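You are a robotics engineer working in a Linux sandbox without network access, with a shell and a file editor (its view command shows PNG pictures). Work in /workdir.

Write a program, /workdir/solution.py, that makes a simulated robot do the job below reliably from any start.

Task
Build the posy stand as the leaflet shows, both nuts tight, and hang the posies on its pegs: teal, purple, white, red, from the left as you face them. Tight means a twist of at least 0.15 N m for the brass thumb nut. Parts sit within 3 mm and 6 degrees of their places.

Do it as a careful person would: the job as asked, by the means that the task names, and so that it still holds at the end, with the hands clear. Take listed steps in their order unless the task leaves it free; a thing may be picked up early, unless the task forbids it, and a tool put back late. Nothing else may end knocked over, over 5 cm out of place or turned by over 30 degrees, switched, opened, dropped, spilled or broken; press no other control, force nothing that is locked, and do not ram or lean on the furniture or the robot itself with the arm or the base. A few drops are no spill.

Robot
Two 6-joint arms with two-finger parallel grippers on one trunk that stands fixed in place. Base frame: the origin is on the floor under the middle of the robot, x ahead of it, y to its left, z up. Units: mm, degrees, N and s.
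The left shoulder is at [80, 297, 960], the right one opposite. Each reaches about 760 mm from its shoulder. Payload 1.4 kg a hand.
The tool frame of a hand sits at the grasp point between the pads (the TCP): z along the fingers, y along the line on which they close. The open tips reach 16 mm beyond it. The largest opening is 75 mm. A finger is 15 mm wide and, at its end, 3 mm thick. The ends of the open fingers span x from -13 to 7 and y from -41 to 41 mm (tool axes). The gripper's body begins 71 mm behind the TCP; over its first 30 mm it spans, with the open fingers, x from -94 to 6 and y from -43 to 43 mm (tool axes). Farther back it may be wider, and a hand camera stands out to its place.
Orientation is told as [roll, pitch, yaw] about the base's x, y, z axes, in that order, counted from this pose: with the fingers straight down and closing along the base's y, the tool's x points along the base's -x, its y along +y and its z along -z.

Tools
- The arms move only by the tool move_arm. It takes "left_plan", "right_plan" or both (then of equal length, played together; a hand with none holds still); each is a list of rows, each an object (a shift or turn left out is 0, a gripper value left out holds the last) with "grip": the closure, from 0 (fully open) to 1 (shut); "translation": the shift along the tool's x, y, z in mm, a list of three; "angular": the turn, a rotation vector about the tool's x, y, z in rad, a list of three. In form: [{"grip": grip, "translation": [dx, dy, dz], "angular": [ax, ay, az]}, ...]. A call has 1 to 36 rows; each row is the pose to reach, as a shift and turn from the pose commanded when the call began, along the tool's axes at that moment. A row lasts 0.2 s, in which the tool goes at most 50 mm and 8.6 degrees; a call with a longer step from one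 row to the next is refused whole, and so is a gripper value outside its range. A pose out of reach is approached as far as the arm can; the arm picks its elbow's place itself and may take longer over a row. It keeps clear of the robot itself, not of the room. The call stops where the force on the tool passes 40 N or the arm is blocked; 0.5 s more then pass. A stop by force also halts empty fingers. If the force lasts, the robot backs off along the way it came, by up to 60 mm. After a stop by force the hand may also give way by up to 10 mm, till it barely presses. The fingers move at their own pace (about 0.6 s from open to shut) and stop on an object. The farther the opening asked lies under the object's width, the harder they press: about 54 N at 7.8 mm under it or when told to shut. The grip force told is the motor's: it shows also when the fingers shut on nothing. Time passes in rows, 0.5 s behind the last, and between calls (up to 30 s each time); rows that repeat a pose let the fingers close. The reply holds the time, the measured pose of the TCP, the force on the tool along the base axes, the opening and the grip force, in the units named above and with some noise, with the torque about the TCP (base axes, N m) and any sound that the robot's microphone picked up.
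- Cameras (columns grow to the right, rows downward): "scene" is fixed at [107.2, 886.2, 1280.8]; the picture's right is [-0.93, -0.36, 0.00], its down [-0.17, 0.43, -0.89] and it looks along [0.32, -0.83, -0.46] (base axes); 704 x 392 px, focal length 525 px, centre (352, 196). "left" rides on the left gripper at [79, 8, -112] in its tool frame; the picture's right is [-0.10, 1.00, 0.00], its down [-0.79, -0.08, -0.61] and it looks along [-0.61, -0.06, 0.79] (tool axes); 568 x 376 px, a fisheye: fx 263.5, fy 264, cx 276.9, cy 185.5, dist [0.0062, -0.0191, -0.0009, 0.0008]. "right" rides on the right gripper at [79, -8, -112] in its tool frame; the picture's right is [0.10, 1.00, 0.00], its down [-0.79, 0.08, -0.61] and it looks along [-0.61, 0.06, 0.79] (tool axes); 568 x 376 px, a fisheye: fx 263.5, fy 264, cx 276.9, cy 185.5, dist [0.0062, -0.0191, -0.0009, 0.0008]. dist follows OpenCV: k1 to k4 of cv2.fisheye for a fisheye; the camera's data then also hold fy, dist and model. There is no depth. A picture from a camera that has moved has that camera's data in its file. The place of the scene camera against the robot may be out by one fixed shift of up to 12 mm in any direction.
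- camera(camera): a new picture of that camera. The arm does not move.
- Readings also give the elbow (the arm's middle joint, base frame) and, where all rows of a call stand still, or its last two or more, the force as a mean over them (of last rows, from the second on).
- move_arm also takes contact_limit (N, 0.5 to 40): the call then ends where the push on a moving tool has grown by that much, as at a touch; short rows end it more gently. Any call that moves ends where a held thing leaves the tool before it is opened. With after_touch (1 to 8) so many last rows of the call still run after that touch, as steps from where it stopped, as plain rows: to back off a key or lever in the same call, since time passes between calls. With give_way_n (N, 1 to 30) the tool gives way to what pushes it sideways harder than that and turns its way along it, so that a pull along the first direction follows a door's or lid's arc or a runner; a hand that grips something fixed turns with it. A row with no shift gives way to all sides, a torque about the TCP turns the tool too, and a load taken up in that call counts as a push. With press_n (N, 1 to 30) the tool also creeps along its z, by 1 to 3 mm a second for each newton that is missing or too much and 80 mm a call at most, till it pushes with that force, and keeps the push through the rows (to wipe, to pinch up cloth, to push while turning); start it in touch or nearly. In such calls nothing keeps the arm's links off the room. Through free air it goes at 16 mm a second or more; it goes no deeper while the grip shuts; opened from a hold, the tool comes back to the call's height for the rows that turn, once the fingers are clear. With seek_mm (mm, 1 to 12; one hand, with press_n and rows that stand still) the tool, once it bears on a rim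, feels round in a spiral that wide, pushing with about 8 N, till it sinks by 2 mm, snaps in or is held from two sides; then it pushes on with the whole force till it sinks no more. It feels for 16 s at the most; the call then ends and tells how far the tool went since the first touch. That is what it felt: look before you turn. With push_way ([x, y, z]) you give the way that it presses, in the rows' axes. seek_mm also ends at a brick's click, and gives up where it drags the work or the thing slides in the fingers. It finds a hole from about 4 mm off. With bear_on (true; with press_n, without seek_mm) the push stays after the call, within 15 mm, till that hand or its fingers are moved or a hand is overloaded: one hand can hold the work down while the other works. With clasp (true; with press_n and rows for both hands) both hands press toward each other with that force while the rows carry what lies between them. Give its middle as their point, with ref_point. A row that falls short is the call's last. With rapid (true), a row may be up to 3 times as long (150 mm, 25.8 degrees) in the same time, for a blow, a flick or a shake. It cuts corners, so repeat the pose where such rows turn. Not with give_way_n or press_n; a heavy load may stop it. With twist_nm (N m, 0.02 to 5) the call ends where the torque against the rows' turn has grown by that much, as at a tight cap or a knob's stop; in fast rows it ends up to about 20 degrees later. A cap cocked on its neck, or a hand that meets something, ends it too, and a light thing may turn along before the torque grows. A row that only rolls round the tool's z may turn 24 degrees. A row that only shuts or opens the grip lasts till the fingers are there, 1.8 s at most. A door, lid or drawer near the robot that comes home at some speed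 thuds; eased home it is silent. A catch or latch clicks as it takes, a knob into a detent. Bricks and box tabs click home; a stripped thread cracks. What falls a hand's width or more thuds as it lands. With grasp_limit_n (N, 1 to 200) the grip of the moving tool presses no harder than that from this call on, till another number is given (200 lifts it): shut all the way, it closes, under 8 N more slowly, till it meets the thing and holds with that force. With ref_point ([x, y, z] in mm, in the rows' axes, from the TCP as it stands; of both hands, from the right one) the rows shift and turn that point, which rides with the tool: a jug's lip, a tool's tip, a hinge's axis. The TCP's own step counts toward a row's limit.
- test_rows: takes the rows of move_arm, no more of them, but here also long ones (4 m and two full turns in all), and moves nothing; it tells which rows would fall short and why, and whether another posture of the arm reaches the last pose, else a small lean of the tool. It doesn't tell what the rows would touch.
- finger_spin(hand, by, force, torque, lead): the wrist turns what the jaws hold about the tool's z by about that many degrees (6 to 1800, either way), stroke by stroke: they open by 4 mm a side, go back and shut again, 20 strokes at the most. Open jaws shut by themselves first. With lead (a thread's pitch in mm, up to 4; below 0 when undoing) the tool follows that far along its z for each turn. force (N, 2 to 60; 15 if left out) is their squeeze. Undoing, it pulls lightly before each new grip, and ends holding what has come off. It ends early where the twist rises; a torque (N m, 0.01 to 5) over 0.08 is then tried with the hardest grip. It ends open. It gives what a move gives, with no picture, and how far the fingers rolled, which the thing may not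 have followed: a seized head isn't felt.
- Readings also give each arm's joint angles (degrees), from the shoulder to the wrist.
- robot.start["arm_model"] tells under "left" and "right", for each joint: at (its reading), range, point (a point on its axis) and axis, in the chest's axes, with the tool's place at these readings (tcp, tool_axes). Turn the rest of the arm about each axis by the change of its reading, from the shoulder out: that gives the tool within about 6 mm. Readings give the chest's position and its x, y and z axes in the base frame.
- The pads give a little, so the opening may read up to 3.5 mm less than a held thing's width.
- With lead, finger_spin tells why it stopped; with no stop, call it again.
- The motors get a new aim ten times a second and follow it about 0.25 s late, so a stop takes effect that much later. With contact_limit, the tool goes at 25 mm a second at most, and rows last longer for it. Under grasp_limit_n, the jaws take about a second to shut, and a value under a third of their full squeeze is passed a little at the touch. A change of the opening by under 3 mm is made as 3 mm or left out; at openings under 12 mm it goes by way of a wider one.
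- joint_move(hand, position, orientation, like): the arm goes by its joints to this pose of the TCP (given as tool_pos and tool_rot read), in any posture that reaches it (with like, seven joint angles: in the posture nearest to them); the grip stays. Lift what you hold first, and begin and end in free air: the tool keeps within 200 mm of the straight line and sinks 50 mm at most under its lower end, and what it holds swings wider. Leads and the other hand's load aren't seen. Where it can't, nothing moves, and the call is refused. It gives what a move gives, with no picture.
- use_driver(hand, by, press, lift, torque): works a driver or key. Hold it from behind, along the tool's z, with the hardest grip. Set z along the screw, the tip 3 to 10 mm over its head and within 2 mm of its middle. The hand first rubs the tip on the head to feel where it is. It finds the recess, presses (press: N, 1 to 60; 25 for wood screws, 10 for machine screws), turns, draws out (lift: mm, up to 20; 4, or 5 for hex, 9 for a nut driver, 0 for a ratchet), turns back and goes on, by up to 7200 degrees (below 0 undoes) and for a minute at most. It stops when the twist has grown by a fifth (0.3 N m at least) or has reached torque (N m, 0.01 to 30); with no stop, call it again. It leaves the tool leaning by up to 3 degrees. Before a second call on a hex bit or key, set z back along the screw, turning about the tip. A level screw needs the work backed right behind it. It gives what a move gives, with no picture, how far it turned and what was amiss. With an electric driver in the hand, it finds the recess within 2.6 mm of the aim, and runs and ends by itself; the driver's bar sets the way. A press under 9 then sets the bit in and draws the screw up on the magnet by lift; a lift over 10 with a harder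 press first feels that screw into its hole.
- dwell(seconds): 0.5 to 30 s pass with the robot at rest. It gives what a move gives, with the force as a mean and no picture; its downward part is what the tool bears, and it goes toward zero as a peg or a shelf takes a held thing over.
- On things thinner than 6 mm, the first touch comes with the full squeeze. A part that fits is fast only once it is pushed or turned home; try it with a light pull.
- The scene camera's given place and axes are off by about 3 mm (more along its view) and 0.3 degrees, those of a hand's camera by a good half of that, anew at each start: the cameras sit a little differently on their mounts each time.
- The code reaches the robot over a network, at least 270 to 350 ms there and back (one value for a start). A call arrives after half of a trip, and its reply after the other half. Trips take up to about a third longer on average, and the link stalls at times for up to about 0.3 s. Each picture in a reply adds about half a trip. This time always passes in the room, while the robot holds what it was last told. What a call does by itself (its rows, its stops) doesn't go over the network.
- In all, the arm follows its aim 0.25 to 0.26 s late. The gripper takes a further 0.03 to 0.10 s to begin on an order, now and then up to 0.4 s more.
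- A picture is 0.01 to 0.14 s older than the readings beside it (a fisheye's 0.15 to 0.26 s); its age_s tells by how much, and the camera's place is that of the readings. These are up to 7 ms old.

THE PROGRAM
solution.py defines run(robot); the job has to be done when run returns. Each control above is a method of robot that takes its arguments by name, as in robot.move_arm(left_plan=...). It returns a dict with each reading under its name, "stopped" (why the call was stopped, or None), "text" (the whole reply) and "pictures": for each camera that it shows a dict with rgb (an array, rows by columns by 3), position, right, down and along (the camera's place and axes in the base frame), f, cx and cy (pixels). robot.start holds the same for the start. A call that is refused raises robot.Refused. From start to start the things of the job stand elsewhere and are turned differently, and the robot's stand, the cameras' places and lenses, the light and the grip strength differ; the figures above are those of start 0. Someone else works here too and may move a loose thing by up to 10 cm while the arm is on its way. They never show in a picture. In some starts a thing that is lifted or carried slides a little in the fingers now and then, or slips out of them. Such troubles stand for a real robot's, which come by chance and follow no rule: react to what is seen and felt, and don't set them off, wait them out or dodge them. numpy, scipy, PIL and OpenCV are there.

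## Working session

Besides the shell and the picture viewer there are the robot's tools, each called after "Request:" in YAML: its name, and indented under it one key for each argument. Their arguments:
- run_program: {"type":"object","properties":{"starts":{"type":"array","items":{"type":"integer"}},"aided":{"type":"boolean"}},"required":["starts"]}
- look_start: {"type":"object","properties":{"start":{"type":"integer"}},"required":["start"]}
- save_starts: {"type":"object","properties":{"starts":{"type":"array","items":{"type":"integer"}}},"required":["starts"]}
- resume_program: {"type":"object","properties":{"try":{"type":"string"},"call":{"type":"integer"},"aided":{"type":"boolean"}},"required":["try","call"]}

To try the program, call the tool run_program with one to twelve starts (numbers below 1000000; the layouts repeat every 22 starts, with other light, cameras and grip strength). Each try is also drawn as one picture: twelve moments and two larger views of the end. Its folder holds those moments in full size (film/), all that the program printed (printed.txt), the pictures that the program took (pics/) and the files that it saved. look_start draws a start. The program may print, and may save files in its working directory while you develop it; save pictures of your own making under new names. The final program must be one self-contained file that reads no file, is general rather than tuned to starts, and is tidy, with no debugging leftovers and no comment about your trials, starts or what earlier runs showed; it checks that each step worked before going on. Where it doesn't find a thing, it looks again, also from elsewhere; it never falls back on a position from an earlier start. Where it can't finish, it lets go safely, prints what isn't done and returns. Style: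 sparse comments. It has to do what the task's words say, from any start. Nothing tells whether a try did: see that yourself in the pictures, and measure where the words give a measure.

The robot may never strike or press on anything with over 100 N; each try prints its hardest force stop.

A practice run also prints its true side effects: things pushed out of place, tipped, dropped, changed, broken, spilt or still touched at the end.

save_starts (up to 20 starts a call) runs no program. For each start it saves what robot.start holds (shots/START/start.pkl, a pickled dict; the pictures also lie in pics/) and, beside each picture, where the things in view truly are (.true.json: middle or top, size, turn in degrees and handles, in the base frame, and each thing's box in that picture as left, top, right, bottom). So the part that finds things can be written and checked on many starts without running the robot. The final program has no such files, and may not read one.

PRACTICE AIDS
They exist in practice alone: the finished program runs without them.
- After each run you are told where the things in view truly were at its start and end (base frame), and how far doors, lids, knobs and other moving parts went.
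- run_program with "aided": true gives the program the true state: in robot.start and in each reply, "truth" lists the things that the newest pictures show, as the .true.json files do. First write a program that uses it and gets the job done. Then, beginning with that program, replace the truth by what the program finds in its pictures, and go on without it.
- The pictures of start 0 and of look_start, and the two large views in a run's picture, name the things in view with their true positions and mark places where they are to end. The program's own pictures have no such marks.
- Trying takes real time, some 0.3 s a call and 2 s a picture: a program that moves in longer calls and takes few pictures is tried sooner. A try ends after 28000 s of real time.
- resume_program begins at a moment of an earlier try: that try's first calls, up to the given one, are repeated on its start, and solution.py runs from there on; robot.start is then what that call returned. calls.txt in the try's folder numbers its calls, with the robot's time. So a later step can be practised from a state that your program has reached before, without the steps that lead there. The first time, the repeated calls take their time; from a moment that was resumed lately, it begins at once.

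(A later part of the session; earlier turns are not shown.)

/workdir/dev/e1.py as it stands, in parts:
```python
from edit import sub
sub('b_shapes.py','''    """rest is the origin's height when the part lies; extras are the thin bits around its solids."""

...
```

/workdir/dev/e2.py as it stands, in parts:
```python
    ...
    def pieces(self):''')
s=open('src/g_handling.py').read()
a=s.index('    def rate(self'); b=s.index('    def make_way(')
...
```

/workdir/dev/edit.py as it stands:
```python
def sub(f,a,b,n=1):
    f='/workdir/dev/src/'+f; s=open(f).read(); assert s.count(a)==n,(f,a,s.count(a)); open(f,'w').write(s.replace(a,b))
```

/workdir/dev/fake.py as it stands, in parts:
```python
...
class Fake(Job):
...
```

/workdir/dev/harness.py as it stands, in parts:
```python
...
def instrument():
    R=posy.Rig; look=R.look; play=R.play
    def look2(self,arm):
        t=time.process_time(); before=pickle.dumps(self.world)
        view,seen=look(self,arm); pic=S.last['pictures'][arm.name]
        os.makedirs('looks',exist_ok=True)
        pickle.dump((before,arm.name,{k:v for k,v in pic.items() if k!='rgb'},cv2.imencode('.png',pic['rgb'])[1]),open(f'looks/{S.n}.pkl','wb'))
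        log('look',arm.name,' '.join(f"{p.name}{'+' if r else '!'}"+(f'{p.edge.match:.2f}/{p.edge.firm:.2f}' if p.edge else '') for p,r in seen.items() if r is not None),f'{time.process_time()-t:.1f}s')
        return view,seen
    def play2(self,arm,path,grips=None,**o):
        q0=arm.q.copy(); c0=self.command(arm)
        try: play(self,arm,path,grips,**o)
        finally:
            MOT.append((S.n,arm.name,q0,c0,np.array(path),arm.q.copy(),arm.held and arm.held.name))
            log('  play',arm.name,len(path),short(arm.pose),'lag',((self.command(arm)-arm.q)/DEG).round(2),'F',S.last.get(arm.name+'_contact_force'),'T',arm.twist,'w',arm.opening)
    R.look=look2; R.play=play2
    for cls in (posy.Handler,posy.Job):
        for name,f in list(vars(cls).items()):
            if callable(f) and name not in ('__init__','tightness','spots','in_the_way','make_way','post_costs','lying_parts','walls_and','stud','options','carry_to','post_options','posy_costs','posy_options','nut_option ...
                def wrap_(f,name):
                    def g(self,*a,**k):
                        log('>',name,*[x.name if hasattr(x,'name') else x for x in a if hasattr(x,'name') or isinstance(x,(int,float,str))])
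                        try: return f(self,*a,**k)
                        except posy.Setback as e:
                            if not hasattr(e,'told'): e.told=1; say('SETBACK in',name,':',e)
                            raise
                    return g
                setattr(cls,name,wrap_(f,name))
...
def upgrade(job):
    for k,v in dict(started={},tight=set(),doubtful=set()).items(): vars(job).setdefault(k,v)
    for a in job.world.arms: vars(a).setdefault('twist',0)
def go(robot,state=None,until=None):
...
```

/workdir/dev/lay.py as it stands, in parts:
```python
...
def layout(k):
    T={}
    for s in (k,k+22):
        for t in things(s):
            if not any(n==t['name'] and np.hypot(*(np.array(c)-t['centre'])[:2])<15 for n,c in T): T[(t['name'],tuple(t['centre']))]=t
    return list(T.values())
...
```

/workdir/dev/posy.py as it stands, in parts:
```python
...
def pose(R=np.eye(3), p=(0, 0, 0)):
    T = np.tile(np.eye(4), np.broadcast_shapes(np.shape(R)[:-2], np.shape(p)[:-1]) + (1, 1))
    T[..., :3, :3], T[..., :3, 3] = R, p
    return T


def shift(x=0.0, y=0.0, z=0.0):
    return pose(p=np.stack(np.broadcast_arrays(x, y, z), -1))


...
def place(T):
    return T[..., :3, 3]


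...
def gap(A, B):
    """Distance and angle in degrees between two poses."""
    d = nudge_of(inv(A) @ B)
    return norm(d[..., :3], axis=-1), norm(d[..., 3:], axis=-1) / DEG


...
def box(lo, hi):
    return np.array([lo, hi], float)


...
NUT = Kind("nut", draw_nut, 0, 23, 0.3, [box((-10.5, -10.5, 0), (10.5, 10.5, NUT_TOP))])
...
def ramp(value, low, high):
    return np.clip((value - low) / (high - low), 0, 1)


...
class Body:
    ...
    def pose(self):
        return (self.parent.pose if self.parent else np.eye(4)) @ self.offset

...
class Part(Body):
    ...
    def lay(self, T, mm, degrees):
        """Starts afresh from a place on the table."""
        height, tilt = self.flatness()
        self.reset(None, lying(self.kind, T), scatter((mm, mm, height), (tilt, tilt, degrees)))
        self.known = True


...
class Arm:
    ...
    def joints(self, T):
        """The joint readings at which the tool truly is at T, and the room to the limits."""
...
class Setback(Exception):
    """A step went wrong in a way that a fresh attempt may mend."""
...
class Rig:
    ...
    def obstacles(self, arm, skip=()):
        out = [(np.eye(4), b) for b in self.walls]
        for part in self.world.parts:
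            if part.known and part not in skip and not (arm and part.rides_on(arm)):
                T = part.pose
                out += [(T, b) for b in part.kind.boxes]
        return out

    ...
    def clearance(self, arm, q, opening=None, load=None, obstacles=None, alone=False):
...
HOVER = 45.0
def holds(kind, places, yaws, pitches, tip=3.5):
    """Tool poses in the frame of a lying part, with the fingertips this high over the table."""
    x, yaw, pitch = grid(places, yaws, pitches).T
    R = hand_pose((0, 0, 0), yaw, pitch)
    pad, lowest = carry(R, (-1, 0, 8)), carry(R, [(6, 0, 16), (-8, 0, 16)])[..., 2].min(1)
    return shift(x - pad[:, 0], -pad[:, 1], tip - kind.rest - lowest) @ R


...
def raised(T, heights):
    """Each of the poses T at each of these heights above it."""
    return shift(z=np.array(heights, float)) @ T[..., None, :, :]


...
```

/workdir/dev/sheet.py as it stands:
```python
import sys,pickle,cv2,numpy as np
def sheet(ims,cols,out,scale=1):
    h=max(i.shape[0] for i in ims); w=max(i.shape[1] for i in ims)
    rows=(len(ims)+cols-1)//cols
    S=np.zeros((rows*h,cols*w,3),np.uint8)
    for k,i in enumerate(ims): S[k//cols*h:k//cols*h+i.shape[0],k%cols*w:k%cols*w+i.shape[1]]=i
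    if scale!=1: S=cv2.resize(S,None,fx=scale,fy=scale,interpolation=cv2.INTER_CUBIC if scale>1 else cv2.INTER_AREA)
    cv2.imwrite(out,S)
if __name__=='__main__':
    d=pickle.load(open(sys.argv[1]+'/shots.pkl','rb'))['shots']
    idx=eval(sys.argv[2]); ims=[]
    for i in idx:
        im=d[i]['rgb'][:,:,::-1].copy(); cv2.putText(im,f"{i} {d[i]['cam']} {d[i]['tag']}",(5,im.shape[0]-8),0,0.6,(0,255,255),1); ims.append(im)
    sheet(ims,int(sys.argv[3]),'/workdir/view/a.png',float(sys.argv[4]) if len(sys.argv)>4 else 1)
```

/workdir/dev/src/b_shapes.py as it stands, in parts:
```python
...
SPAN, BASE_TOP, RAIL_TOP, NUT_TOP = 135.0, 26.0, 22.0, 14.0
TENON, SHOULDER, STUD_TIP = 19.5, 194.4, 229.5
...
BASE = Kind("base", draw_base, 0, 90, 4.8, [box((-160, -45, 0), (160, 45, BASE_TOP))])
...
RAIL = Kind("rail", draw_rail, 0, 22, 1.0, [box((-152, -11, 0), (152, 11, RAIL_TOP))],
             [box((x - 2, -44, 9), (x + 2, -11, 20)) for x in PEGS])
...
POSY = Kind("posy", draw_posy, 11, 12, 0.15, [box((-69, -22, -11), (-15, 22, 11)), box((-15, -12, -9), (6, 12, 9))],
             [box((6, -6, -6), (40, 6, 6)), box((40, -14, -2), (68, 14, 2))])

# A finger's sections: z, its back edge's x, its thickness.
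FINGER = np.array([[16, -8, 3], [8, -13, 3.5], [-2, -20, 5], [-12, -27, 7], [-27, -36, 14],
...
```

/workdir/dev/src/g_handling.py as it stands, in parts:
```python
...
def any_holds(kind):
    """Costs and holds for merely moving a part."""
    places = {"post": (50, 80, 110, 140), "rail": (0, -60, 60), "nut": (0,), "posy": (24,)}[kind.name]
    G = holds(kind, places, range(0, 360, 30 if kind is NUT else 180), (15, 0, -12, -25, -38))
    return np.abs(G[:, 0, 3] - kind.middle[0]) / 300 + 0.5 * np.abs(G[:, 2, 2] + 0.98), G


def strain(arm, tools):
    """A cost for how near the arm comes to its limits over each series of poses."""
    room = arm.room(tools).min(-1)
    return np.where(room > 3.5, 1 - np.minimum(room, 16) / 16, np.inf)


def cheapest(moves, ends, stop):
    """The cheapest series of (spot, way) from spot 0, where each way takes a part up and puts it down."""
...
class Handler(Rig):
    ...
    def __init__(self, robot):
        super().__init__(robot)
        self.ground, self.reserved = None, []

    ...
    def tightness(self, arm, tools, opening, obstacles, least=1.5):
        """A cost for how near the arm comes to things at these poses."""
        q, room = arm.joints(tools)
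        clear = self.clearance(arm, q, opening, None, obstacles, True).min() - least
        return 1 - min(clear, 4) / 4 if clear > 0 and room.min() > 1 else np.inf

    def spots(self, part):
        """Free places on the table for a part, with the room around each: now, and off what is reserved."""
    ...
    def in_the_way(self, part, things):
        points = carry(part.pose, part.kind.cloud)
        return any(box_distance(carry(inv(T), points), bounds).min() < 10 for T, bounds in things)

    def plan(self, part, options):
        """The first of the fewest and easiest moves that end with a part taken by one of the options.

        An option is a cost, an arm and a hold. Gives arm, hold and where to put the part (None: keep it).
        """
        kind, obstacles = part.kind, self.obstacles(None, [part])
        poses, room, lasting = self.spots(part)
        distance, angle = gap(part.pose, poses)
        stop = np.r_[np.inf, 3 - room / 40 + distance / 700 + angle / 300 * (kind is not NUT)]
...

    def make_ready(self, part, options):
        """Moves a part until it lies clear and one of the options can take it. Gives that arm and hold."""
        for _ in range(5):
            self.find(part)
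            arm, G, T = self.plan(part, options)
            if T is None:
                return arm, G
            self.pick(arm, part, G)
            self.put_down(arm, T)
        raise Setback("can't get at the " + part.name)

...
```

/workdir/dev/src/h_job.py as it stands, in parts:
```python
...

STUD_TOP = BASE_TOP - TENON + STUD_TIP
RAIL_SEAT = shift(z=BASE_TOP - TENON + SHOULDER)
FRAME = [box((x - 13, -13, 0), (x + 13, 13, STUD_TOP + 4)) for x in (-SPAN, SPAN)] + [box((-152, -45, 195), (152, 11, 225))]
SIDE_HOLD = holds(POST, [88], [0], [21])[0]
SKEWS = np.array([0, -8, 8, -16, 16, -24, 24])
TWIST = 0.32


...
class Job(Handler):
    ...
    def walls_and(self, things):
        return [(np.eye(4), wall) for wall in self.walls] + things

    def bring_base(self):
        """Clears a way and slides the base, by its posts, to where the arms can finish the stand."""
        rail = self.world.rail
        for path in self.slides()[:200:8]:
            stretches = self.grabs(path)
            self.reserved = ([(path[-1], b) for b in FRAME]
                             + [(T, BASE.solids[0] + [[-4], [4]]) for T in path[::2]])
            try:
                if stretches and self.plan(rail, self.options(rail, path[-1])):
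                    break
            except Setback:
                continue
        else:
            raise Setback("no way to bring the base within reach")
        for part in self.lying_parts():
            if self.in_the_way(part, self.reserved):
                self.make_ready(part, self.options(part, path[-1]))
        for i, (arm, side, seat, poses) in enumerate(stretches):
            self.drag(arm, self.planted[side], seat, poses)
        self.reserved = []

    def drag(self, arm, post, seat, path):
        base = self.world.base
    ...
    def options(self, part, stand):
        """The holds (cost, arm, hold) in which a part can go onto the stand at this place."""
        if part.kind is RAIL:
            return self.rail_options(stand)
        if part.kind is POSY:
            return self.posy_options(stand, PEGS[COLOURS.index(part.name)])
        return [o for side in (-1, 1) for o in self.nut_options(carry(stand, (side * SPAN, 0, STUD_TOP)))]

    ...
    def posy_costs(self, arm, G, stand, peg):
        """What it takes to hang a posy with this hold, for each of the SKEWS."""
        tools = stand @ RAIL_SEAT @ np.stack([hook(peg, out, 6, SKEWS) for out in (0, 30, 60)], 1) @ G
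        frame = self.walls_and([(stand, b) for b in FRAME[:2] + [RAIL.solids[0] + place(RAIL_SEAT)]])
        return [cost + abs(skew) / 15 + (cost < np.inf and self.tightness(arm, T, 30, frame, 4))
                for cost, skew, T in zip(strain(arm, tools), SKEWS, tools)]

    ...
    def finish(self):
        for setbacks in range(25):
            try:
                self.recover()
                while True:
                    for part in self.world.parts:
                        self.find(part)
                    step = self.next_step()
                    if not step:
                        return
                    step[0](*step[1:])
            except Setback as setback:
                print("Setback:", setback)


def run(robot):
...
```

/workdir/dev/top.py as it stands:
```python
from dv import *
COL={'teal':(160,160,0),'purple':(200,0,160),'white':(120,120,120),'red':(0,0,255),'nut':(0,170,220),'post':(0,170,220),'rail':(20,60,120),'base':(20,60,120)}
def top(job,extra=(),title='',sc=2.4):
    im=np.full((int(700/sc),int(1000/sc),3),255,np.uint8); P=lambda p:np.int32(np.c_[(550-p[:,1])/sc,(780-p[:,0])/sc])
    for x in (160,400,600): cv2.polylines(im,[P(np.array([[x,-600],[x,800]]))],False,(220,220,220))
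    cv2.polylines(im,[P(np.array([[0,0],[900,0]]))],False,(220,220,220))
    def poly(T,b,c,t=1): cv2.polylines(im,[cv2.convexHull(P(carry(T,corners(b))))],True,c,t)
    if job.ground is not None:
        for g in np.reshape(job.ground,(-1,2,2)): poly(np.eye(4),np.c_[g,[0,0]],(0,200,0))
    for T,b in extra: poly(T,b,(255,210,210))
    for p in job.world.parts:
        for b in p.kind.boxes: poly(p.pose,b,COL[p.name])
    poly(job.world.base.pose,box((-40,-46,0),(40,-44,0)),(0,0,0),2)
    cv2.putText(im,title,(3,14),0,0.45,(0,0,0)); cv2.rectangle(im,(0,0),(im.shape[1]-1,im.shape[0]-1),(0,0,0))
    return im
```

```bash
cd /workdir/dev; export OMP_NUM_THREADS=1 OPENBLAS_NUM_THREADS=1
cat > t11.py <<'E'
from fake import *
j=Fake(1); w=j.world; nut=w.nuts[0]
for p in w.parts: p.known=p is nut
for x in (180,195,210,230):
  for y in (-150,-80,0,60,140,220):
    nut.lay(shift(x,y),1,1); res=[]
    for arm in w.arms:
        for yaw in range(-180,180,15):
            for pitch in range(-50,56,10):
                T=raised(nut.pose@holds(NUT,[0],[yaw],[pitch])[0],(0,20,HOVER))
                room=arm.room(T).min()
                if room>3.5:
                    q,_=arm.joints(T); c=j.clearance(arm,q,32,None,j.obstacles(arm,[nut]),True).min()
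                    if c>3: res.append((arm.name[0],yaw,pitch,int(room)))
    res.sort(key=lambda r:-r[3]); print(x,y,len(res),res[:7])
E
python3 t11.py; python3 - <<'E'
import sys; sys.path.insert(0,'/workdir/dev')
import lay
for k in range(22): print(k,[t['centre'][:2] for t in lay.layout(k) if 'nut' in t['name']],end=' ')
E
```

```text
180 -150 4 [('r', -15, 40, 32), ('r', 0, 40, 26), ('r', 15, 40, 22), ('l', 15, 40, 12)]
180 -80 5 [('r', -15, 40, 33), ('l', 15, 40, 25), ('r', 0, 40, 24), ('r', 15, 40, 17), ('l', 0, 40, 7)]
180 0 6 [('l', 15, 40, 31), ('r', -15, 40, 31), ('l', 0, 40, 18), ('r', 0, 40, 18), ('l', -15, 40, 7), ('r', 15, 40, 7)]
180 60 5 [('l', 15, 40, 32), ('r', -15, 40, 27), ('l', 0, 40, 22), ('l', -15, 40, 15), ('r', 0, 40, 11)]
180 140 4 [('l', 15, 40, 32), ('l', 0, 40, 26), ('l', -15, 40, 21), ('r', -15, 40, 16)]
180 220 3 [('l', 15, 40, 31), ('l', 0, 40, 28), ('l', -15, 40, 26)]
195 -150 26 [('r', -30, 30, 42), ('r', -45, 40, 40), ('r', -15, 30, 38), ('r', -30, 40, 37), ('r', -45, 30, 34), ('l', 30, 40, 33), ('r', 0, 30, 33)]
195 -80 27 [('r', -30, 30, 46), ('r', -45, 40, 42), ('l', 30, 40, 41), ('r', -30, 40, 41), ('r', -45, 30, 39), ('r', -15, 30, 37), ('l', 30, 30, 36)]
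195 0 30 [('l', 30, 30, 45), ('r', -30, 30, 45), ('l', 30, 40, 43), ('r', -30, 40, 43), ('l', 15, 30, 35), ('r', -15, 30, 35), ('l', 45, 40, 34)]
195 60 27 [('l', 30, 30, 47), ('l', 45, 40, 44), ('l', 30, 40, 42), ('r', -30, 40, 42), ('l', 45, 30, 40), ('r', -30, 30, 38), ('l', 15, 30, 37)]
195 140 26 [('l', 30, 30, 43), ('l', 45, 40, 40), ('l', 15, 30, 38), ('l', 30, 40, 38), ('l', 45, 30, 34), ('r', -30, 40, 34), ('l', 0, 30, 32)]
195 220 23 [('l', 30, 30, 40), ('l', 45, 40, 39), ('l', 15, 30, 37), ('l', -60, 30, 34), ('l', 0, 30, 34), ('l', 45, 30, 34), ('l', 30, 40, 33)]
210 -150 38 [('l', -120, -50, 45), ('r', 75, 10, 44), ('r', -45, 40, 43), ('r', -30, 30, 42), ('l', -135, -50, 38), ('r', -45, 30, 38), ('r', -15, 30, 36)]
210 -80 41 [('r', -45, 40, 46), ('r', -30, 30, 44), ('l', -120, -50, 43), ('r', -45, 30, 42), ('r', 75, 10, 40), ('l', 30, 30, 38), ('l', 30, 40, 38)]
210 0 38 [('l', 30, 30, 44), ('r', -30, 30, 44), ('l', 30, 40, 40), ('r', -30, 40, 40), ('l', -120, -50, 38), ('r', 120, -50, 38), ('l', 45, 40, 36)]
210 60 40 [('l', 45, 40, 48), ('l', 30, 30, 44), ('l', 45, 30, 42), ('r', 120, -50, 42), ('r', -30, 30, 40), ('l', 30, 40, 39), ('r', -30, 40, 39)]
210 140 39 [('l', -75, 10, 45), ('r', 120, -50, 45), ('l', 45, 40, 44), ('l', 30, 30, 42), ('l', 45, 30, 38), ('r', 135, -50, 38), ('l', 15, 30, 36)]
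210 220 33 [('r', 120, -50, 47), ('l', -60, 20, 41), ('l', -75, 20, 39), ('l', 30, 30, 39), ('l', 45, 30, 38), ('l', 45, 40, 37), ('l', 60, 40, 37)]
230 -150 101 [('l', -75, -30, 65), ('l', -90, -40, 64), ('l', -90, -30, 62), ('l', -75, -40, 62), ('l', -105, -40, 61), ('l', -105, -30, 56), ('l', -105, -50, 54)]
230 -80 108 [('l', -75, -20, 64), ('l', -90, -20, 62), ('l', -120, -30, 61), ('l', -105, -30, 61), ('l', -105, -20, 58), ('l', -90, -30, 57), ('l', -75, -30, 55)]
230 0 108 [('l', -90, -10, 56), ('l', -75, -10, 56), ('r', 75, -10, 56), ('r', 90, -10, 56), ('l', -105, -20, 51), ('r', 105, -20, 51), ('l', -120, -30, 49)]
230 60 107 [('r', 90, -20, 63), ('r', 75, -20, 62), ('r', 105, -20, 60), ('r', 120, -30, 60), ('r', 105, -30, 56), ('r', 90, -30, 52), ('r', 120, -40, 51)]
230 140 102 [('r', 75, -30, 69), ('r', 90, -30, 66), ('r', 90, -40, 61), ('r', 105, -40, 61), ('r', 105, -30, 60), ('r', 75, -40, 59), ('r', 105, -50, 54)]
230 220 89 [('r', 90, -50, 69), ('r', 105, -50, 57), ('r', 75, -40, 53), ('r', 90, -40, 50), ('r', 105, -40, 43), ('r', 120, -50, 43), ('l', -75, 20, 42)]
0 [[248.0, 217.0], [333.0, 9.0]] 1 [[252.0, -126.0], [184.0, -80.0]] 2 [[262.0, 7.0], [284.0, -86.0]] 3 [[372.0, -39.0], [315.0, -22.0]] 4 [[312.0, -12.0], [242.0, -68.0]] 5 [[227.0, 91.0], [301.0, -138.0]] 6 [[350.0, 94.0], [327.0, 181.0]] 7 [[302.0, 16.0], [237.0, 95.0]] 8 [[303.0, 38.0], [327.0, -30.0]] 9 [[230.0, 45.0], [211.0, -45.0]] 10 [[403.0, 142.0], [400.0, 77.0]] 11 [[296.0, 72.0], [285.0, 21.0]] 12 [[236.0, 8.0], [191.0, 56.0]] 13 [[312.0, 308.0], [266.0, 97.0]] 14 [[205.0, 136.0], [208.0, -66.0]] 15 [[302.0, 39.0], [226.0, -88.0]] 16 [[329.0, 39.0], [334.0, -10.0]] 17 [[404.0, 175.0], [363.0, 31.0]] 18 [[257.0, 176.0], [258.0, -19.0]] 19 [[280.0, 180.0], [239.0, -44.0]] 20 [[285.0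, -20.0], [246.0, -117.0]] 21 [[241.0, 195.0], [277.0, 77.0]] 
```

```bash
cd /workdir/dev; export OMP_NUM_THREADS=1 OPENBLAS_NUM_THREADS=1; tail -3 /tmp/t10.txt | cut -c1-200
cat > /tmp/e.py <<'E'
import sys; sys.path.insert(0,'/workdir/dev')
from edit import sub
sub('g_handling.py','''    G = holds(kind, places, range(0, 360, 30 if kind is NUT else 180), (15, 0, -12, -25, -38))
''','''    G = holds(kind, places, range(0, 360, 20 if kind is NUT else 180), (41, 30, 15, 0, -12, -25, -38))
''')
sub('g_handling.py','''        clear = self.clearance(arm, q, opening, None, obstacles, True).min() - least
        return 1 - min(clear, 4) / 4 if clear > 0 and room.min() > 1 else np.inf
''','''        clear = self.clearance(arm, q, opening, None, obstacles, True) - least
        if clear.min() < 0 or room.min() < 1:
            return np.inf
        return ramp(clear.min(), 4, 0) + 2 * ramp(clear[-1], 16, 0)
''')
s=open('/workdir/dev/src/g_handling.py').read()
a=s.index('    def plan(self'); b=s.index('    def make_ready(')
s=s[:a]+'''    def plan(self, part, options, extra=()):
        """The first of the fewest and easiest moves that end with a part taken by one of the options.

        An option is a cost, an arm and a hold. Gives arm, hold and where to put the part (None: keep it).
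        """
        kind, obstacles = part.kind, self.obstacles(None, [part]) + list(extra)
        poses, room, lasting = self.spots(part)
        distance, angle = gap(part.pose, poses)
        stop = np.r_[np.inf, 3 - room / 40 + distance / 700 + angle / 300 * (kind is not NUT)]
        stay = np.where(np.r_[not self.in_the_way(part, self.reserved), lasting > 16], 0, np.inf)
        poses = np.concatenate([part.pose[None], poses])
        ways = [(cost, arm, G) for arm in self.world.arms for cost, G in zip(*any_holds(kind))]
        moves, ways = len(ways), ways + options
        costs = np.array([cost + self.rng.uniform(0, self.whim) + strain(arm, raised(poses @ G, (0, HOVER)))
                          for cost, arm, G in ways]).T
        costs[:, moves:] += stay[:, None]
        checked, fresh = set(), [(0, way) for way in np.flatnonzero(costs[0] < np.inf)]
        for _ in range(400):
            for spot, way in fresh:
                _, arm, G = ways[way]
                tight = self.tightness(arm, raised(poses[spot] @ G, (0, 20, HOVER)), kind.width + 9,
                                       obstacles + (self.coming(part) if way >= moves else []))
                costs[spot, way] += tight
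                if spot and tight > 0.5:
                    distance, angle = gap(poses[spot], poses[1:])
                    costs[1:, way] += 0.3 * ((distance < 40) & (angle < 30))
            checked.update(fresh)
            steps = cheapest(costs[:, :moves], costs[:, moves:], stop)
            fresh = [step for step in steps if step not in checked]
            if not steps:
                break
            if not fresh:
                return (*ways[steps[0][1]][1:], poses[steps[1][0]] if len(steps) > 1 else None)
        raise Setback("can't get at the " + part.name)

    def coming(self, part):
        """What will stand in the room by the time that this part is needed."""
        return [] if self.goal is None else [(self.goal, b) for b in FRAME[:{RAIL: 2, POSY: 4}.get(part.kind, 3)]]

'''+s[b:]
s=s.replace("self.ground, self.reserved = None, []","self.ground, self.goal, self.reserved, self.whim = None, None, [], 0.0")
open('/workdir/dev/src/g_handling.py','w').write(s)
s=open('/workdir/dev/src/h_job.py').read()
a=s.index('STUD_TOP = '); b=s.index('SIDE_HOLD')
s=s[:a]+s[b:]
s=s.replace('''            self.reserved = ([(path[-1], b) for b in FRAME]
                             + [(T, BASE.solids[0] + [[-4], [4]]) for T in path[::2]])
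''','''            self.goal, self.reserved = path[-1], [(T, BASE.solids[0] + [[-4], [4]]) for T in path[::2]]
''')
s=s.replace('''            if self.in_the_way(part, self.reserved):
                self.make_ready(part, self.options(part, path[-1]))
''','''            if self.in_the_way(part, self.reserved) or not self.accessible(part):
                self.make_ready(part, self.options(part, self.goal))
''')
s=s.replace('''        self.reserved = []

    def drag(''','''        self.goal, self.reserved = None, []

    def accessible(self, part):
        """Whether some hand will get at this part once the stand is in its place."""
        obstacles = self.obstacles(None, [part, self.world.base] + self.world.posts) + self.coming(part)
        return any(self.tightness(arm, T, part.kind.width + 9, obstacles, 4) < 1.5 for arm in self.world.arms
                   for T in raised(part.pose @ any_holds(part.kind)[1], (0, 20, HOVER)) if strain(arm, T) < 0.8)

    def drag(''')
s=s.replace('''                print("Setback:", setback)
''','''                print("Setback:", setback)
                self.goal, self.reserved, self.whim = None, [], min(self.whim + 0.15, 1)
''')
s=s.replace("frame = self.walls_and([(stand, b) for b in FRAME[:2] + [RAIL.solids[0] + place(RAIL_SEAT)]])","frame = self.walls_and([(stand, b) for b in FRAME[:2] + [RAIL.solids[0] + place(RAIL_SEAT)]])")
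open('/workdir/dev/src/h_job.py','w').write(s)
sub('b_shapes.py','''# A finger's sections''','''STUD_TOP = BASE_TOP - TENON + STUD_TIP
RAIL_SEAT = shift(z=BASE_TOP - TENON + SHOULDER)
# What rises over the base: the posts, the rail with its pegs, the hanging posies.
FRAME = [box((-148, -13, 0), (-122, 13, STUD_TOP + 4)), box((122, -13, 0), (148, 13, STUD_TOP + 4)),
         box((-152, -45, 195), (152, 11, 225)), box((-115, -40, 80), (115, -15, 225))]

# A finger's sections''')
sub('g_handling.py','def plan(self, part, options, extra=()):','def plan(self, part, options):')
sub('g_handling.py',' + list(extra)\n','\n')
s=open('/workdir/dev/harness.py').read()
s=s.replace("started={},","started={},goal=None,whim=0.0,").replace("'loose',","'loose','coming','accessible',")
open('/workdir/dev/harness.py','w').write(s)
E
python3 /tmp/e.py; python3 build.py; (timeout 1500 python3 t10.py "[1,3,6,12,14,0,2,4,10,17]" > /tmp/t10.txt 2>&1 &) 
cat > ../solution.py <<'E'
import sys; sys.path.insert(0,'/workdir/dev')
from harness import *
def run(robot): go(robot,'024_start9/state_rail')
E
```

```text
20 781s cpu 39 Lpost Lpost Lpost Lrail Ldrag31 Lrail Rnut Rturn136 Lnut Lturn152 Rteal Rteal Rpurple Rwhite Rred []
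19 901s cpu 48 Lpost Lpost Lpost Lpost Lrail Rdrag31 Lrail Rnut Rturn136 Lnut Lturn152 Rteal Lteal Rpurple Rwhite Rred Rred []
21 920s cpu 54 Lpost Lpost Lpost Lrail Rdrag31 Lrail Rnut Rturn124 Lnut Lturn152 Rteal Lteal Rpurple Lwhite Rwhite Rred Rred []
```

Request:
resume_program:
  try: "024_start9"
  call: 180
  aided: true

```text
start 9: the program ran to its end; ended at 1984 s after 419 calls; force stops 0; side effects: none; picture: runs/028_start9/film.png
truly, at the start (base frame, mm): stand base middle [515.0, 105.0, 753.0], turned -98.0 degrees; square post middle [513.0, 319.0, 751.0], turned -85.0 degrees; square post middle [432.0, 405.0, 751.0], turned -80.0 degrees; peg rail middle [327.0, 142.0, 751.0], turned -80.0 degrees; teal posy middle [461.0, -209.0, 751.0], turned -97.0 degrees; purple posy middle [247.0, -214.0, 751.0], turned -102.0 degrees; white posy middle [293.0, -116.0, 751.0], turned -89.0 degrees; red posy middle [458.0, -113.0, 751.0], turned -88.0 degrees; brass thumb nut middle [230.0, 45.0, 747.0], turned 103.0 degrees; brass thumb nut middle [211.0, -45.0, 747.0], turned -104.0 degrees
truly, at the end (base frame, mm): stand base middle [456.0, 92.0, 753.0], turned -88.0 degrees; square post middle [450.0, 226.0, 861.0], turned 180.0 degrees; square post middle [461.0, -43.0, 861.0], turned -180.0 degrees; peg rail middle [439.0, 91.0, 952.0], turned -87.0 degrees; teal posy middle [435.0, 181.0, 891.0], turned -100.0 degrees; purple posy middle [426.0, 120.0, 894.0], turned -87.0 degrees; white posy middle [428.0, 60.0, 894.0], turned -111.0 degrees; red posy middle [433.0, 0.0, 894.0], turned -71.0 degrees; brass thumb nut middle [450.0, 226.0, 970.0], turned -122.0 degrees; brass thumb nut middle [461.0, -43.0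, 970.0], turned 140.0 degrees; posy stand leaflet middle [778.0, 207.0, 873.0], turned -98.0 degrees
[180 518] STEP g nut 1
[222 658] STEP g nut 1
[334 1082] STEP g nut -1
[357 1156] STEP g nut -1
[472 1572] STEP g teal -90.0
[501 1658] STEP g purple -30.0
[526 1737] STEP g white 30.0
[556 1821] STEP g red 90.0
[570 1894] SETBACK in hang : the red slipped out
Setback: the red slipped out
[575 1912] STEP g red 90.0
[599 1984] STEP done
[599 1984] END cpu 79
```

```bash
cut -c1-250 /tmp/t10.txt
```

```text
1 can't get at the nut ['bring_base', 'make_ready', 'plan'] ['Lpost', 'Lpost', 'Lpost']
   nut [184. -80. 740.] base [490. -48. 740.   0.  -0. -78.] [(0.1, 'left'), (0.3, 'left'), (0.3, 'left'), (0.5, 'left'), (0.8, 'left'), (0.9, 'left'), (2.8, 'left'), (2.3, 'left'), (1.7, 'right'), (1.2, 'right'), (1.2, 'right'), (1.2, 'right'), (1.3
1 can't get at the nut ['bring_base', 'make_ready', 'plan'] ['Lpost', 'Lpost', 'Lpost']
   nut [184. -80. 740.] base [490. -48. 740.   0.  -0. -78.] [(0.1, 'left'), (0.3, 'left'), (0.3, 'left'), (0.6, 'left'), (0.8, 'left'), (0.9, 'left'), (2.8, 'left'), (2.5, 'left'), (1.7, 'right'), (1.2, 'right'), (1.2, 'right'), (1.2, 'right'), (1.3
1 170s cpu 27 Lpost Lpost Lpost []
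6 can't get at the red ['bring_base', 'make_ready', 'plan'] ['Lpost', 'Lrail', 'Rwhite']
   red [ 663. -139.  751.] base [614.  98. 740.   0.  -0. -98.] [(np.float64(inf), 'left')]
6 can't get at the red ['bring_base', 'make_ready', 'plan'] ['Lpost', 'Lrail', 'Rwhite']
   red [ 663. -139.  751.] base [614.  98. 740.   0.  -0. -98.] [(np.float64(inf), 'left')]
6 285s cpu 21 Lpost Lpost Lpost Lpost Lrail Rwhite []
3 907s cpu 78 Lpost Lpost Lpost Lrail Ldrag31 Lrail Rnut Rturn136 Lnut Lturn160 Rteal Lteal Rpurple Rwhite Rred Lred [('pick purple', 'right', -0.8)]
12 923s cpu 73 Lpost Lpost Lpost Lpost Rwhite Lred Lnut Ldrag31 Lrail Rnut Rturn128 Lnut Lturn160 Rteal Rteal Rpurple Rwhite Lred [('pick teal', 'right', -0.8)]
14 968s cpu 51 Lpost Lpost Lpost Lpost Lrail Rdrag18 Ldrag11 Ldrag4 Lrail Lnut Rturn136 Lnut Lnut Lturn152 Rteal Rteal Rpurple Rwhite Rred Rred [('pick teal', 'right', -0.8)]
2 can't get at the rail ['bring_base', 'make_ready', 'plan'] ['Rpost', 'Lpost', 'Lpost']
   rail [383.87 -14.07 740.  ] base [617. -41. 740.   0.  -0.  89.] [(np.float64(-0.4), 'left')]
2 925s cpu 49 Lpost Rpost Lpost Lpost Lrail Rdrag18 Ldrag14 Lrail Rnut Rturn128 Lnut Lturn160 Rteal Rteal Rpurple Rwhite Rred Rred [('pick teal', 'right', -0.8), ('pick purple', 'right', -0.8)]
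0 987s cpu 67 Lpost Lpost Lpost Lpost Lrail Rwhite Ldrag31 Lrail Rnut Rturn124 Lnut Lturn160 Rteal Lteal Rpurple Rwhite Rred Lred [('pick purple', 'right', -0.8)]
4 891s cpu 67 Lpost Lpost Lpost Lpost Lrail Rdrag31 Lrail Rnut Rturn136 Lnut Lturn152 Rteal Rteal Rpurple Rwhite Rred Lred [('pick teal', 'right', -0.8), ('pick purple', 'right', -0.8)]
10 1076s cpu 85 Lpost Lpost Lpost Lpost Lrail Lnut Lnut Ldrag17 Rdrag10 Rdrag6 Lrail Rnut Rturn136 Lnut Lturn160 Rteal Lteal Rpurple Rwhite Rred Lred [('pick teal', 'left', -0.9), ('pick purple', 'right', -0.8)]
17 1010s cpu 65 Lpost Lpost Lpost Lpost Lrail Lnut Ldrag17 Rdrag15 Lrail Rnut Rturn128 Lnut Lturn160 Rteal Rteal Rpurple Rwhite Rwhite Rred Rred [('pick teal', 'right', -0.8)]
```

View /workdir/runs/028_start9/film.png

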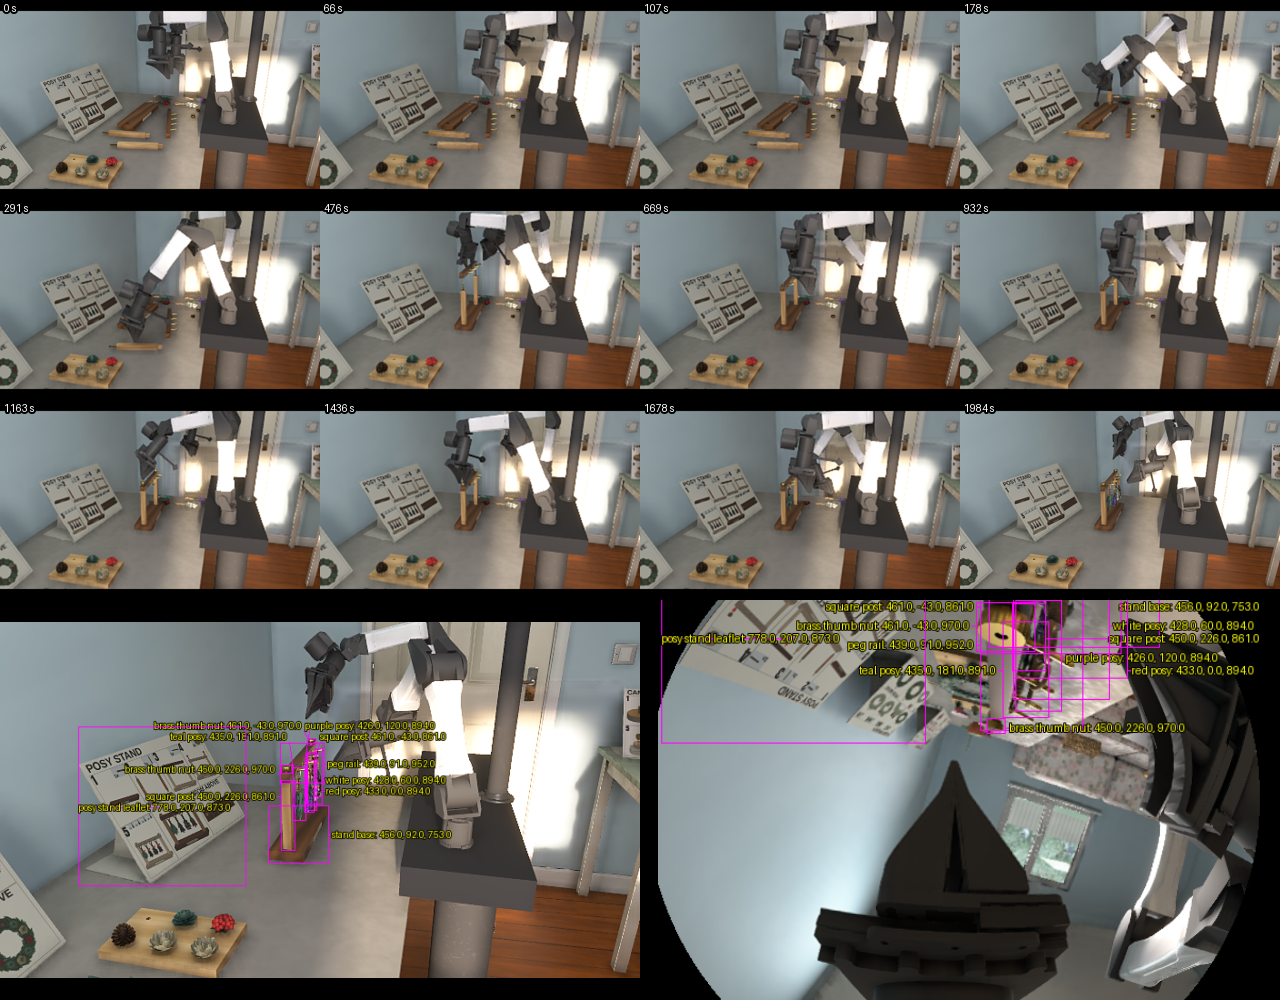

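```bash
cd /workdir/runs/028_start9; awk '/> draw_up/{p=9} p>0{print; p--}' log.txt | cut -c1-190; echo; awk '/> hang/{p=1} p' log.txt | grep -v "play" | cut -c1-190 | head -70
```

```text
[326 1069] > draw_up right nut 0.04
[327 1070]   play right 2 [446.7 -49.5 984.   -0.  -39.9  97.7] lag [-0.09 -0.08  0.44 -0.63  0.07  0.28] F [-1.3, -0.6, -0.5] T 0.08 w 22.8
[328 1072]   play right 8 [445.  -48.  984.1  -0.4 -40.5  90.6] lag [-0.13  0.24 -0.23 -0.16 -0.56  0.86] F [2.7, 0.2, 1.5] T 0.11 w 22.3
[329 1075]   play right 7 [445.9 -47.5 984.1   0.1 -40.7  83. ] lag [-0.   -0.21  0.42 -0.31 -0.79  0.5 ] F [0.9, 0.5, 1.9] T 0.0 w 21.4
[330 1077]   play right 7 [444.  -47.3 984.4  -0.5 -40.4  77.7] lag [-0.13 -0.26  0.69 -1.01 -0.88  1.92] F [1.6, -0.3, 0.6] T 0.32 w 21.2
[331 1079]   play right 6 [442.8 -47.1 984.4  -0.7 -40.6  71. ] lag [-0.12  0.11  0.08 -0.46 -1.01  2.  ] F [1.7, -0.3, 1.9] T 0.38 w 21.2
[332 1080]   play right 2 [442.7 -48.  983.3   0.2 -40.4  69.4] lag [-0.01  0.07 -0.07 -0.34 -0.86  0.92] F [-1.3, -0.5, -0.9] T 0.05 w 44.2
[333 1082]   play right 5 [ 443.   -48.2 1009.1    0.   -40.3   69.4] lag [-0.14 -0.02  0.34 -0.47  0.28  0.1 ] F [-0.2, -0.1, -0.1] T -0.01 w 44.2
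[333 1082] > expect right nut
[446 1509] > draw_up left nut 0.0
[447 1510]   play left 2 [432.5 224.9 983.   -0.  -20.   60.9] lag [-0.05  0.12 -0.37  0.24  0.1  -0.07] F [0.9, -0.8, -0.3] T 0.02 w 22.3
[448 1512]   play left 7 [432.4 224.4 982.8   0.2 -20.   53.4] lag [ 0.15 -0.27  0.14 -0.3  -0.09  0.61] F [-3.5, 1.5, 0.1] T 0.03 w 22.3
[449 1514]   play left 6 [432.3 225.1 982.9   0.1 -20.1  46.4] lag [ 0.15 -0.16 -0.03 -0.09 -0.24  0.57] F [0.8, -0.4, 0.1] T 0.02 w 22.3
[450 1516]   play left 6 [432.2 225.5 982.7   0.3 -20.   39.3] lag [ 0.13 -0.34  0.21 -0.27 -0.24  0.52] F [0.0, -0.4, 0.2] T 0.03 w 22.3
[451 1518]   play left 6 [431.1 225.8 982.5   0.1 -20.   32. ] lag [ 0.12  0.04 -0.38  0.17 -0.09  0.2 ] F [-3.3, 0.7, 0.7] T 0.0 w 22.3
[452 1521]   play left 6 [431.  226.2 982.6   0.1 -19.8  25.3] lag [ 0.07 -0.11 -0.14 -0.05 -0.02  0.4 ] F [0.2, -0.8, 1.0] T 0.09 w 22.3
[453 1523]   play left 6 [430.  226.6 982.5  -0.  -19.8  18.1] lag [ 0.07  0.09 -0.44  0.07  0.07  0.25] F [-0.2, -0.6, 0.4] T 0.06 w 22.3
[454 1525]   play left 6 [430.2 226.9 982.4   0.1 -19.7  11.4] lag [ 0.1  -0.14 -0.14 -0.16 -0.07  0.54] F [-0.6, -0.8, -0.6] T 0.0 w 22.3
[464 1558] > draw_up left nut 0.0
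[465 1560]   play left 2 [433.3 225.  984.1   0.1 -20.   61. ] lag [-0.   -0.16  0.1  -0.07 -0.01  0.02] F [0.3, 0.1, 1.1] T -0.01 w 22.3
[466 1562]   play left 7 [433.5 226.4 984.1  -0.2 -20.4  54. ] lag [-0.01  0.04  0.03 -0.11 -0.37  0.98] F [-0.2, -0.4, -0.2] T 0.07 w 21.4
[467 1564]   play left 6 [432.9 226.6 983.9  -0.5 -20.3  48. ] lag [-0.08  0.28 -0.35  0.06 -0.34  1.86] F [0.9, -1.5, 1.1] T 0.28 w 21.2
[468 1566]   play left 6 [433.  226.4 983.7  -0.4 -20.4  41.5] lag [ 0.05  0.02 -0.04 -0.19 -0.61  2.44] F [-0.6, -0.8, 0.5] T 0.32 w 21.2
[469 1568]   play left 6 [432.5 226.9 983.8  -0.4 -20.3  34.9] lag [-0.01  0.03 -0.03 -0.27 -0.61  2.79] F [0.4, -1.6, 1.2] T 0.37 w 21.2
[470 1570]   play left 2 [432.4 228.1 983.8   0.2 -20.2  32.1] lag [-0.13 -0.01  0.02 -0.05 -0.25  0.03] F [-1.6, -0.2, -0.8] T 0.07 w 44.2
[471 1572]   play left 6 [ 431.6  228.2 1010.3    0.1  -20.4   32. ] lag [ 0.05  0.32 -0.21  0.08 -0.02 -0.07] F [-1.0, 0.5, 0.1] T 0.0 w 44.2
[471 1572] > expect left nut

[472 1572] > hang teal -90.0
[472 1572] > plan teal
[472 1572] > pick right teal
[474 1580] > confirm right teal
[475 1580] look right base+0.80/0.55 post+1.00/1.00 teal+0.91/0.82 red+0.82/0.71 0.3s
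[484 1617] > watch right 25
[486 1626] > check_hold right left
[487 1626] look right rail+0.96/0.94 post+1.00/1.00 post+1.00/1.00 nut+1.00/1.00 nut+1.00/1.00 0.3s
[488 1626] look left base+0.98/0.85 rail+0.82/0.43 post+0.82/0.78 teal!0.61/0.58 purple+0.68/0.73 white+0.71/0.73 nut!0.52/0.43 nut+0.67/0.51 0.4s
[488 1626] > align right 2.0
[491 1635] look right rail+0.92/0.63 post+1.00/1.00 post+1.00/1.00 nut+0.90/0.89 nut+1.00/1.00 0.4s
[492 1635] look left base+0.83/0.81 rail+0.82/0.46 post+0.79/0.77 teal+0.65/0.63 purple!0.56/0.61 nut!0.56/0.48 nut+0.80/0.62 0.4s
[494 1641] look right rail+0.93/0.83 post+1.00/1.00 post+1.00/1.00 nut+1.00/1.00 0.3s
[495 1641] look left base+0.80/0.69 rail+0.83/0.49 post+0.70/0.70 teal+0.66/0.62 purple!0.63/0.72 nut!0.52/0.43 nut+0.82/0.78 0.4s
[498 1653] > let_go right 30
[500 1658] > expect right teal
[501 1658] look right rail+0.98/0.91 post+0.99/0.96 post+1.00/1.00 teal+0.92/0.79 nut+1.00/1.00 0.3s
[501 1658] STEP g purple -30.0
[501 1658] > hang purple -30.0
[501 1658] > plan purple
[501 1658] > pick right purple
[505 1678] > confirm right purple
[506 1678] look right base+0.71/0.42 post+0.89/0.86 purple+1.00/1.00 white+1.00/1.00 0.3s
[513 1708] > watch right 25
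[515 1716] > check_hold right left
[516 1716] look right base+1.00/1.00 rail+0.82/0.54 post+0.93/0.86 post+1.00/1.00 teal+0.84/0.67 red+0.98/0.98 nut+0.93/0.88 nut+0.98/0.96 0.3s
[517 1716] look left base+0.76/0.75 rail+0.87/0.65 post+0.81/0.79 teal+0.66/0.40 purple+0.96/0.96 white+0.95/0.93 red!0.52/0.60 nut+0.68/0.62 nut+0.91/0.80 0.4s
[517 1716] > align right 2.0
[519 1721] look right rail+0.89/0.81 post+0.90/0.75 post+1.00/1.00 teal+0.87/0.75 nut+0.94/0.89 nut+0.94/0.90 0.3s
[520 1721] look left base+0.83/0.82 rail+0.84/0.65 post+0.77/0.70 teal+0.67/0.39 purple+0.69/0.55 white+0.90/0.87 red+0.61/0.68 nut+0.63/0.56 nut+0.93/0.82 0.3s
[523 1733] > let_go right 30
[525 1737] > expect right purple
[526 1737] look right base+1.00/1.00 rail+0.88/0.82 post+0.94/0.86 post+1.00/1.00 teal+0.85/0.79 purple+0.92/0.79 nut+1.00/1.00 nut+0.97/0.95 0.4s
[526 1737] STEP g white 30.0
[526 1737] > hang white 30.0
[526 1737] > plan white
[526 1737] > pick right white
[528 1748] > confirm right white
[529 1748] look right post+0.93/0.89 white+0.90/0.76 0.3s
[537 1780] > watch right 25
[539 1784] > check_hold right left
[540 1784] look right rail+0.94/0.88 post+0.99/0.96 post+1.00/1.00 teal+0.88/0.71 purple+0.88/0.77 nut+0.97/0.94 nut+0.93/0.88 0.3s
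[541 1784] look left rail+0.79/0.42 purple+0.80/0.78 white+0.66/0.67 nut+0.93/0.87 0.3s
[541 1784] > align right 2.0
[543 1791] look right rail+0.95/0.87 post+1.00/1.00 post+1.00/1.00 teal+0.89/0.66 purple+0.96/0.91 nut+1.00/1.00 nut+0.93/0.88 0.3s
[544 1791] look left rail+0.82/0.49 purple+0.77/0.75 white+0.67/0.60 nut+0.93/0.85 0.3s
[546 1796] look right rail+0.90/0.86 post+1.00/1.00 teal+0.89/0.60 purple+0.93/0.86 nut+1.00/1.00 nut+1.00/1.00 0.3s
[547 1796] look left rail+0.85/0.52 purple+0.68/0.66 white!0.50/0.38 nut+0.92/0.84 0.4s
[549 1800] look right rail+0.91/0.84 post+1.00/1.00 teal+0.86/0.59 purple+0.91/0.85 nut+1.00/1.00 nut+0.93/0.88 0.3s
[550 1800] look left rail+0.86/0.70 purple+0.75/0.74 white!0.51/0.41 nut+0.89/0.79 0.2s
[552 1810] > let_go right 30
[555 1821] > expect right white
[556 1821] look right rail+0.92/0.85 post+0.99/0.95 post+0.99/0.97 teal+0.85/0.66 purple+0.97/0.92 white+1.00/1.00 nut+0.96/0.93 nut+0.93/0.88 0.3s
[556 1821] STEP g red 90.0
[556 1821] > hang red 90.0
[556 1821] > plan red
[556 1821] > pick right red
[561 1853] > confirm right red
[562 1853] look right base+0.98/0.94 post+0.75/0.30 red+0.82/0.72 0.3s
[570 1894] STOPPED stopped in row 12 (right hand): the held thing left the tool; the commanded pose is now the measured one
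[570 1894] SOUND ['heard: thud']
[570 1894] SETBACK in hang : the red slipped out
[570 1894] > inspect
[575 1912] look left base+0.84/0.66 post+1.00/1.00 white+0.92/0.76 nut+0.96/0.94 red+0.82/0.72 0.9s
[575 1912] STEP g red 90.0
[575 1912] > hang red 90.0
[575 1912] > plan red
[575 1912] > pick left red
[577 1923] > confirm left red
[578 1923] look left base+0.92/0.67 post+1.00/1.00 red+0.98/0.90 0.3s
```

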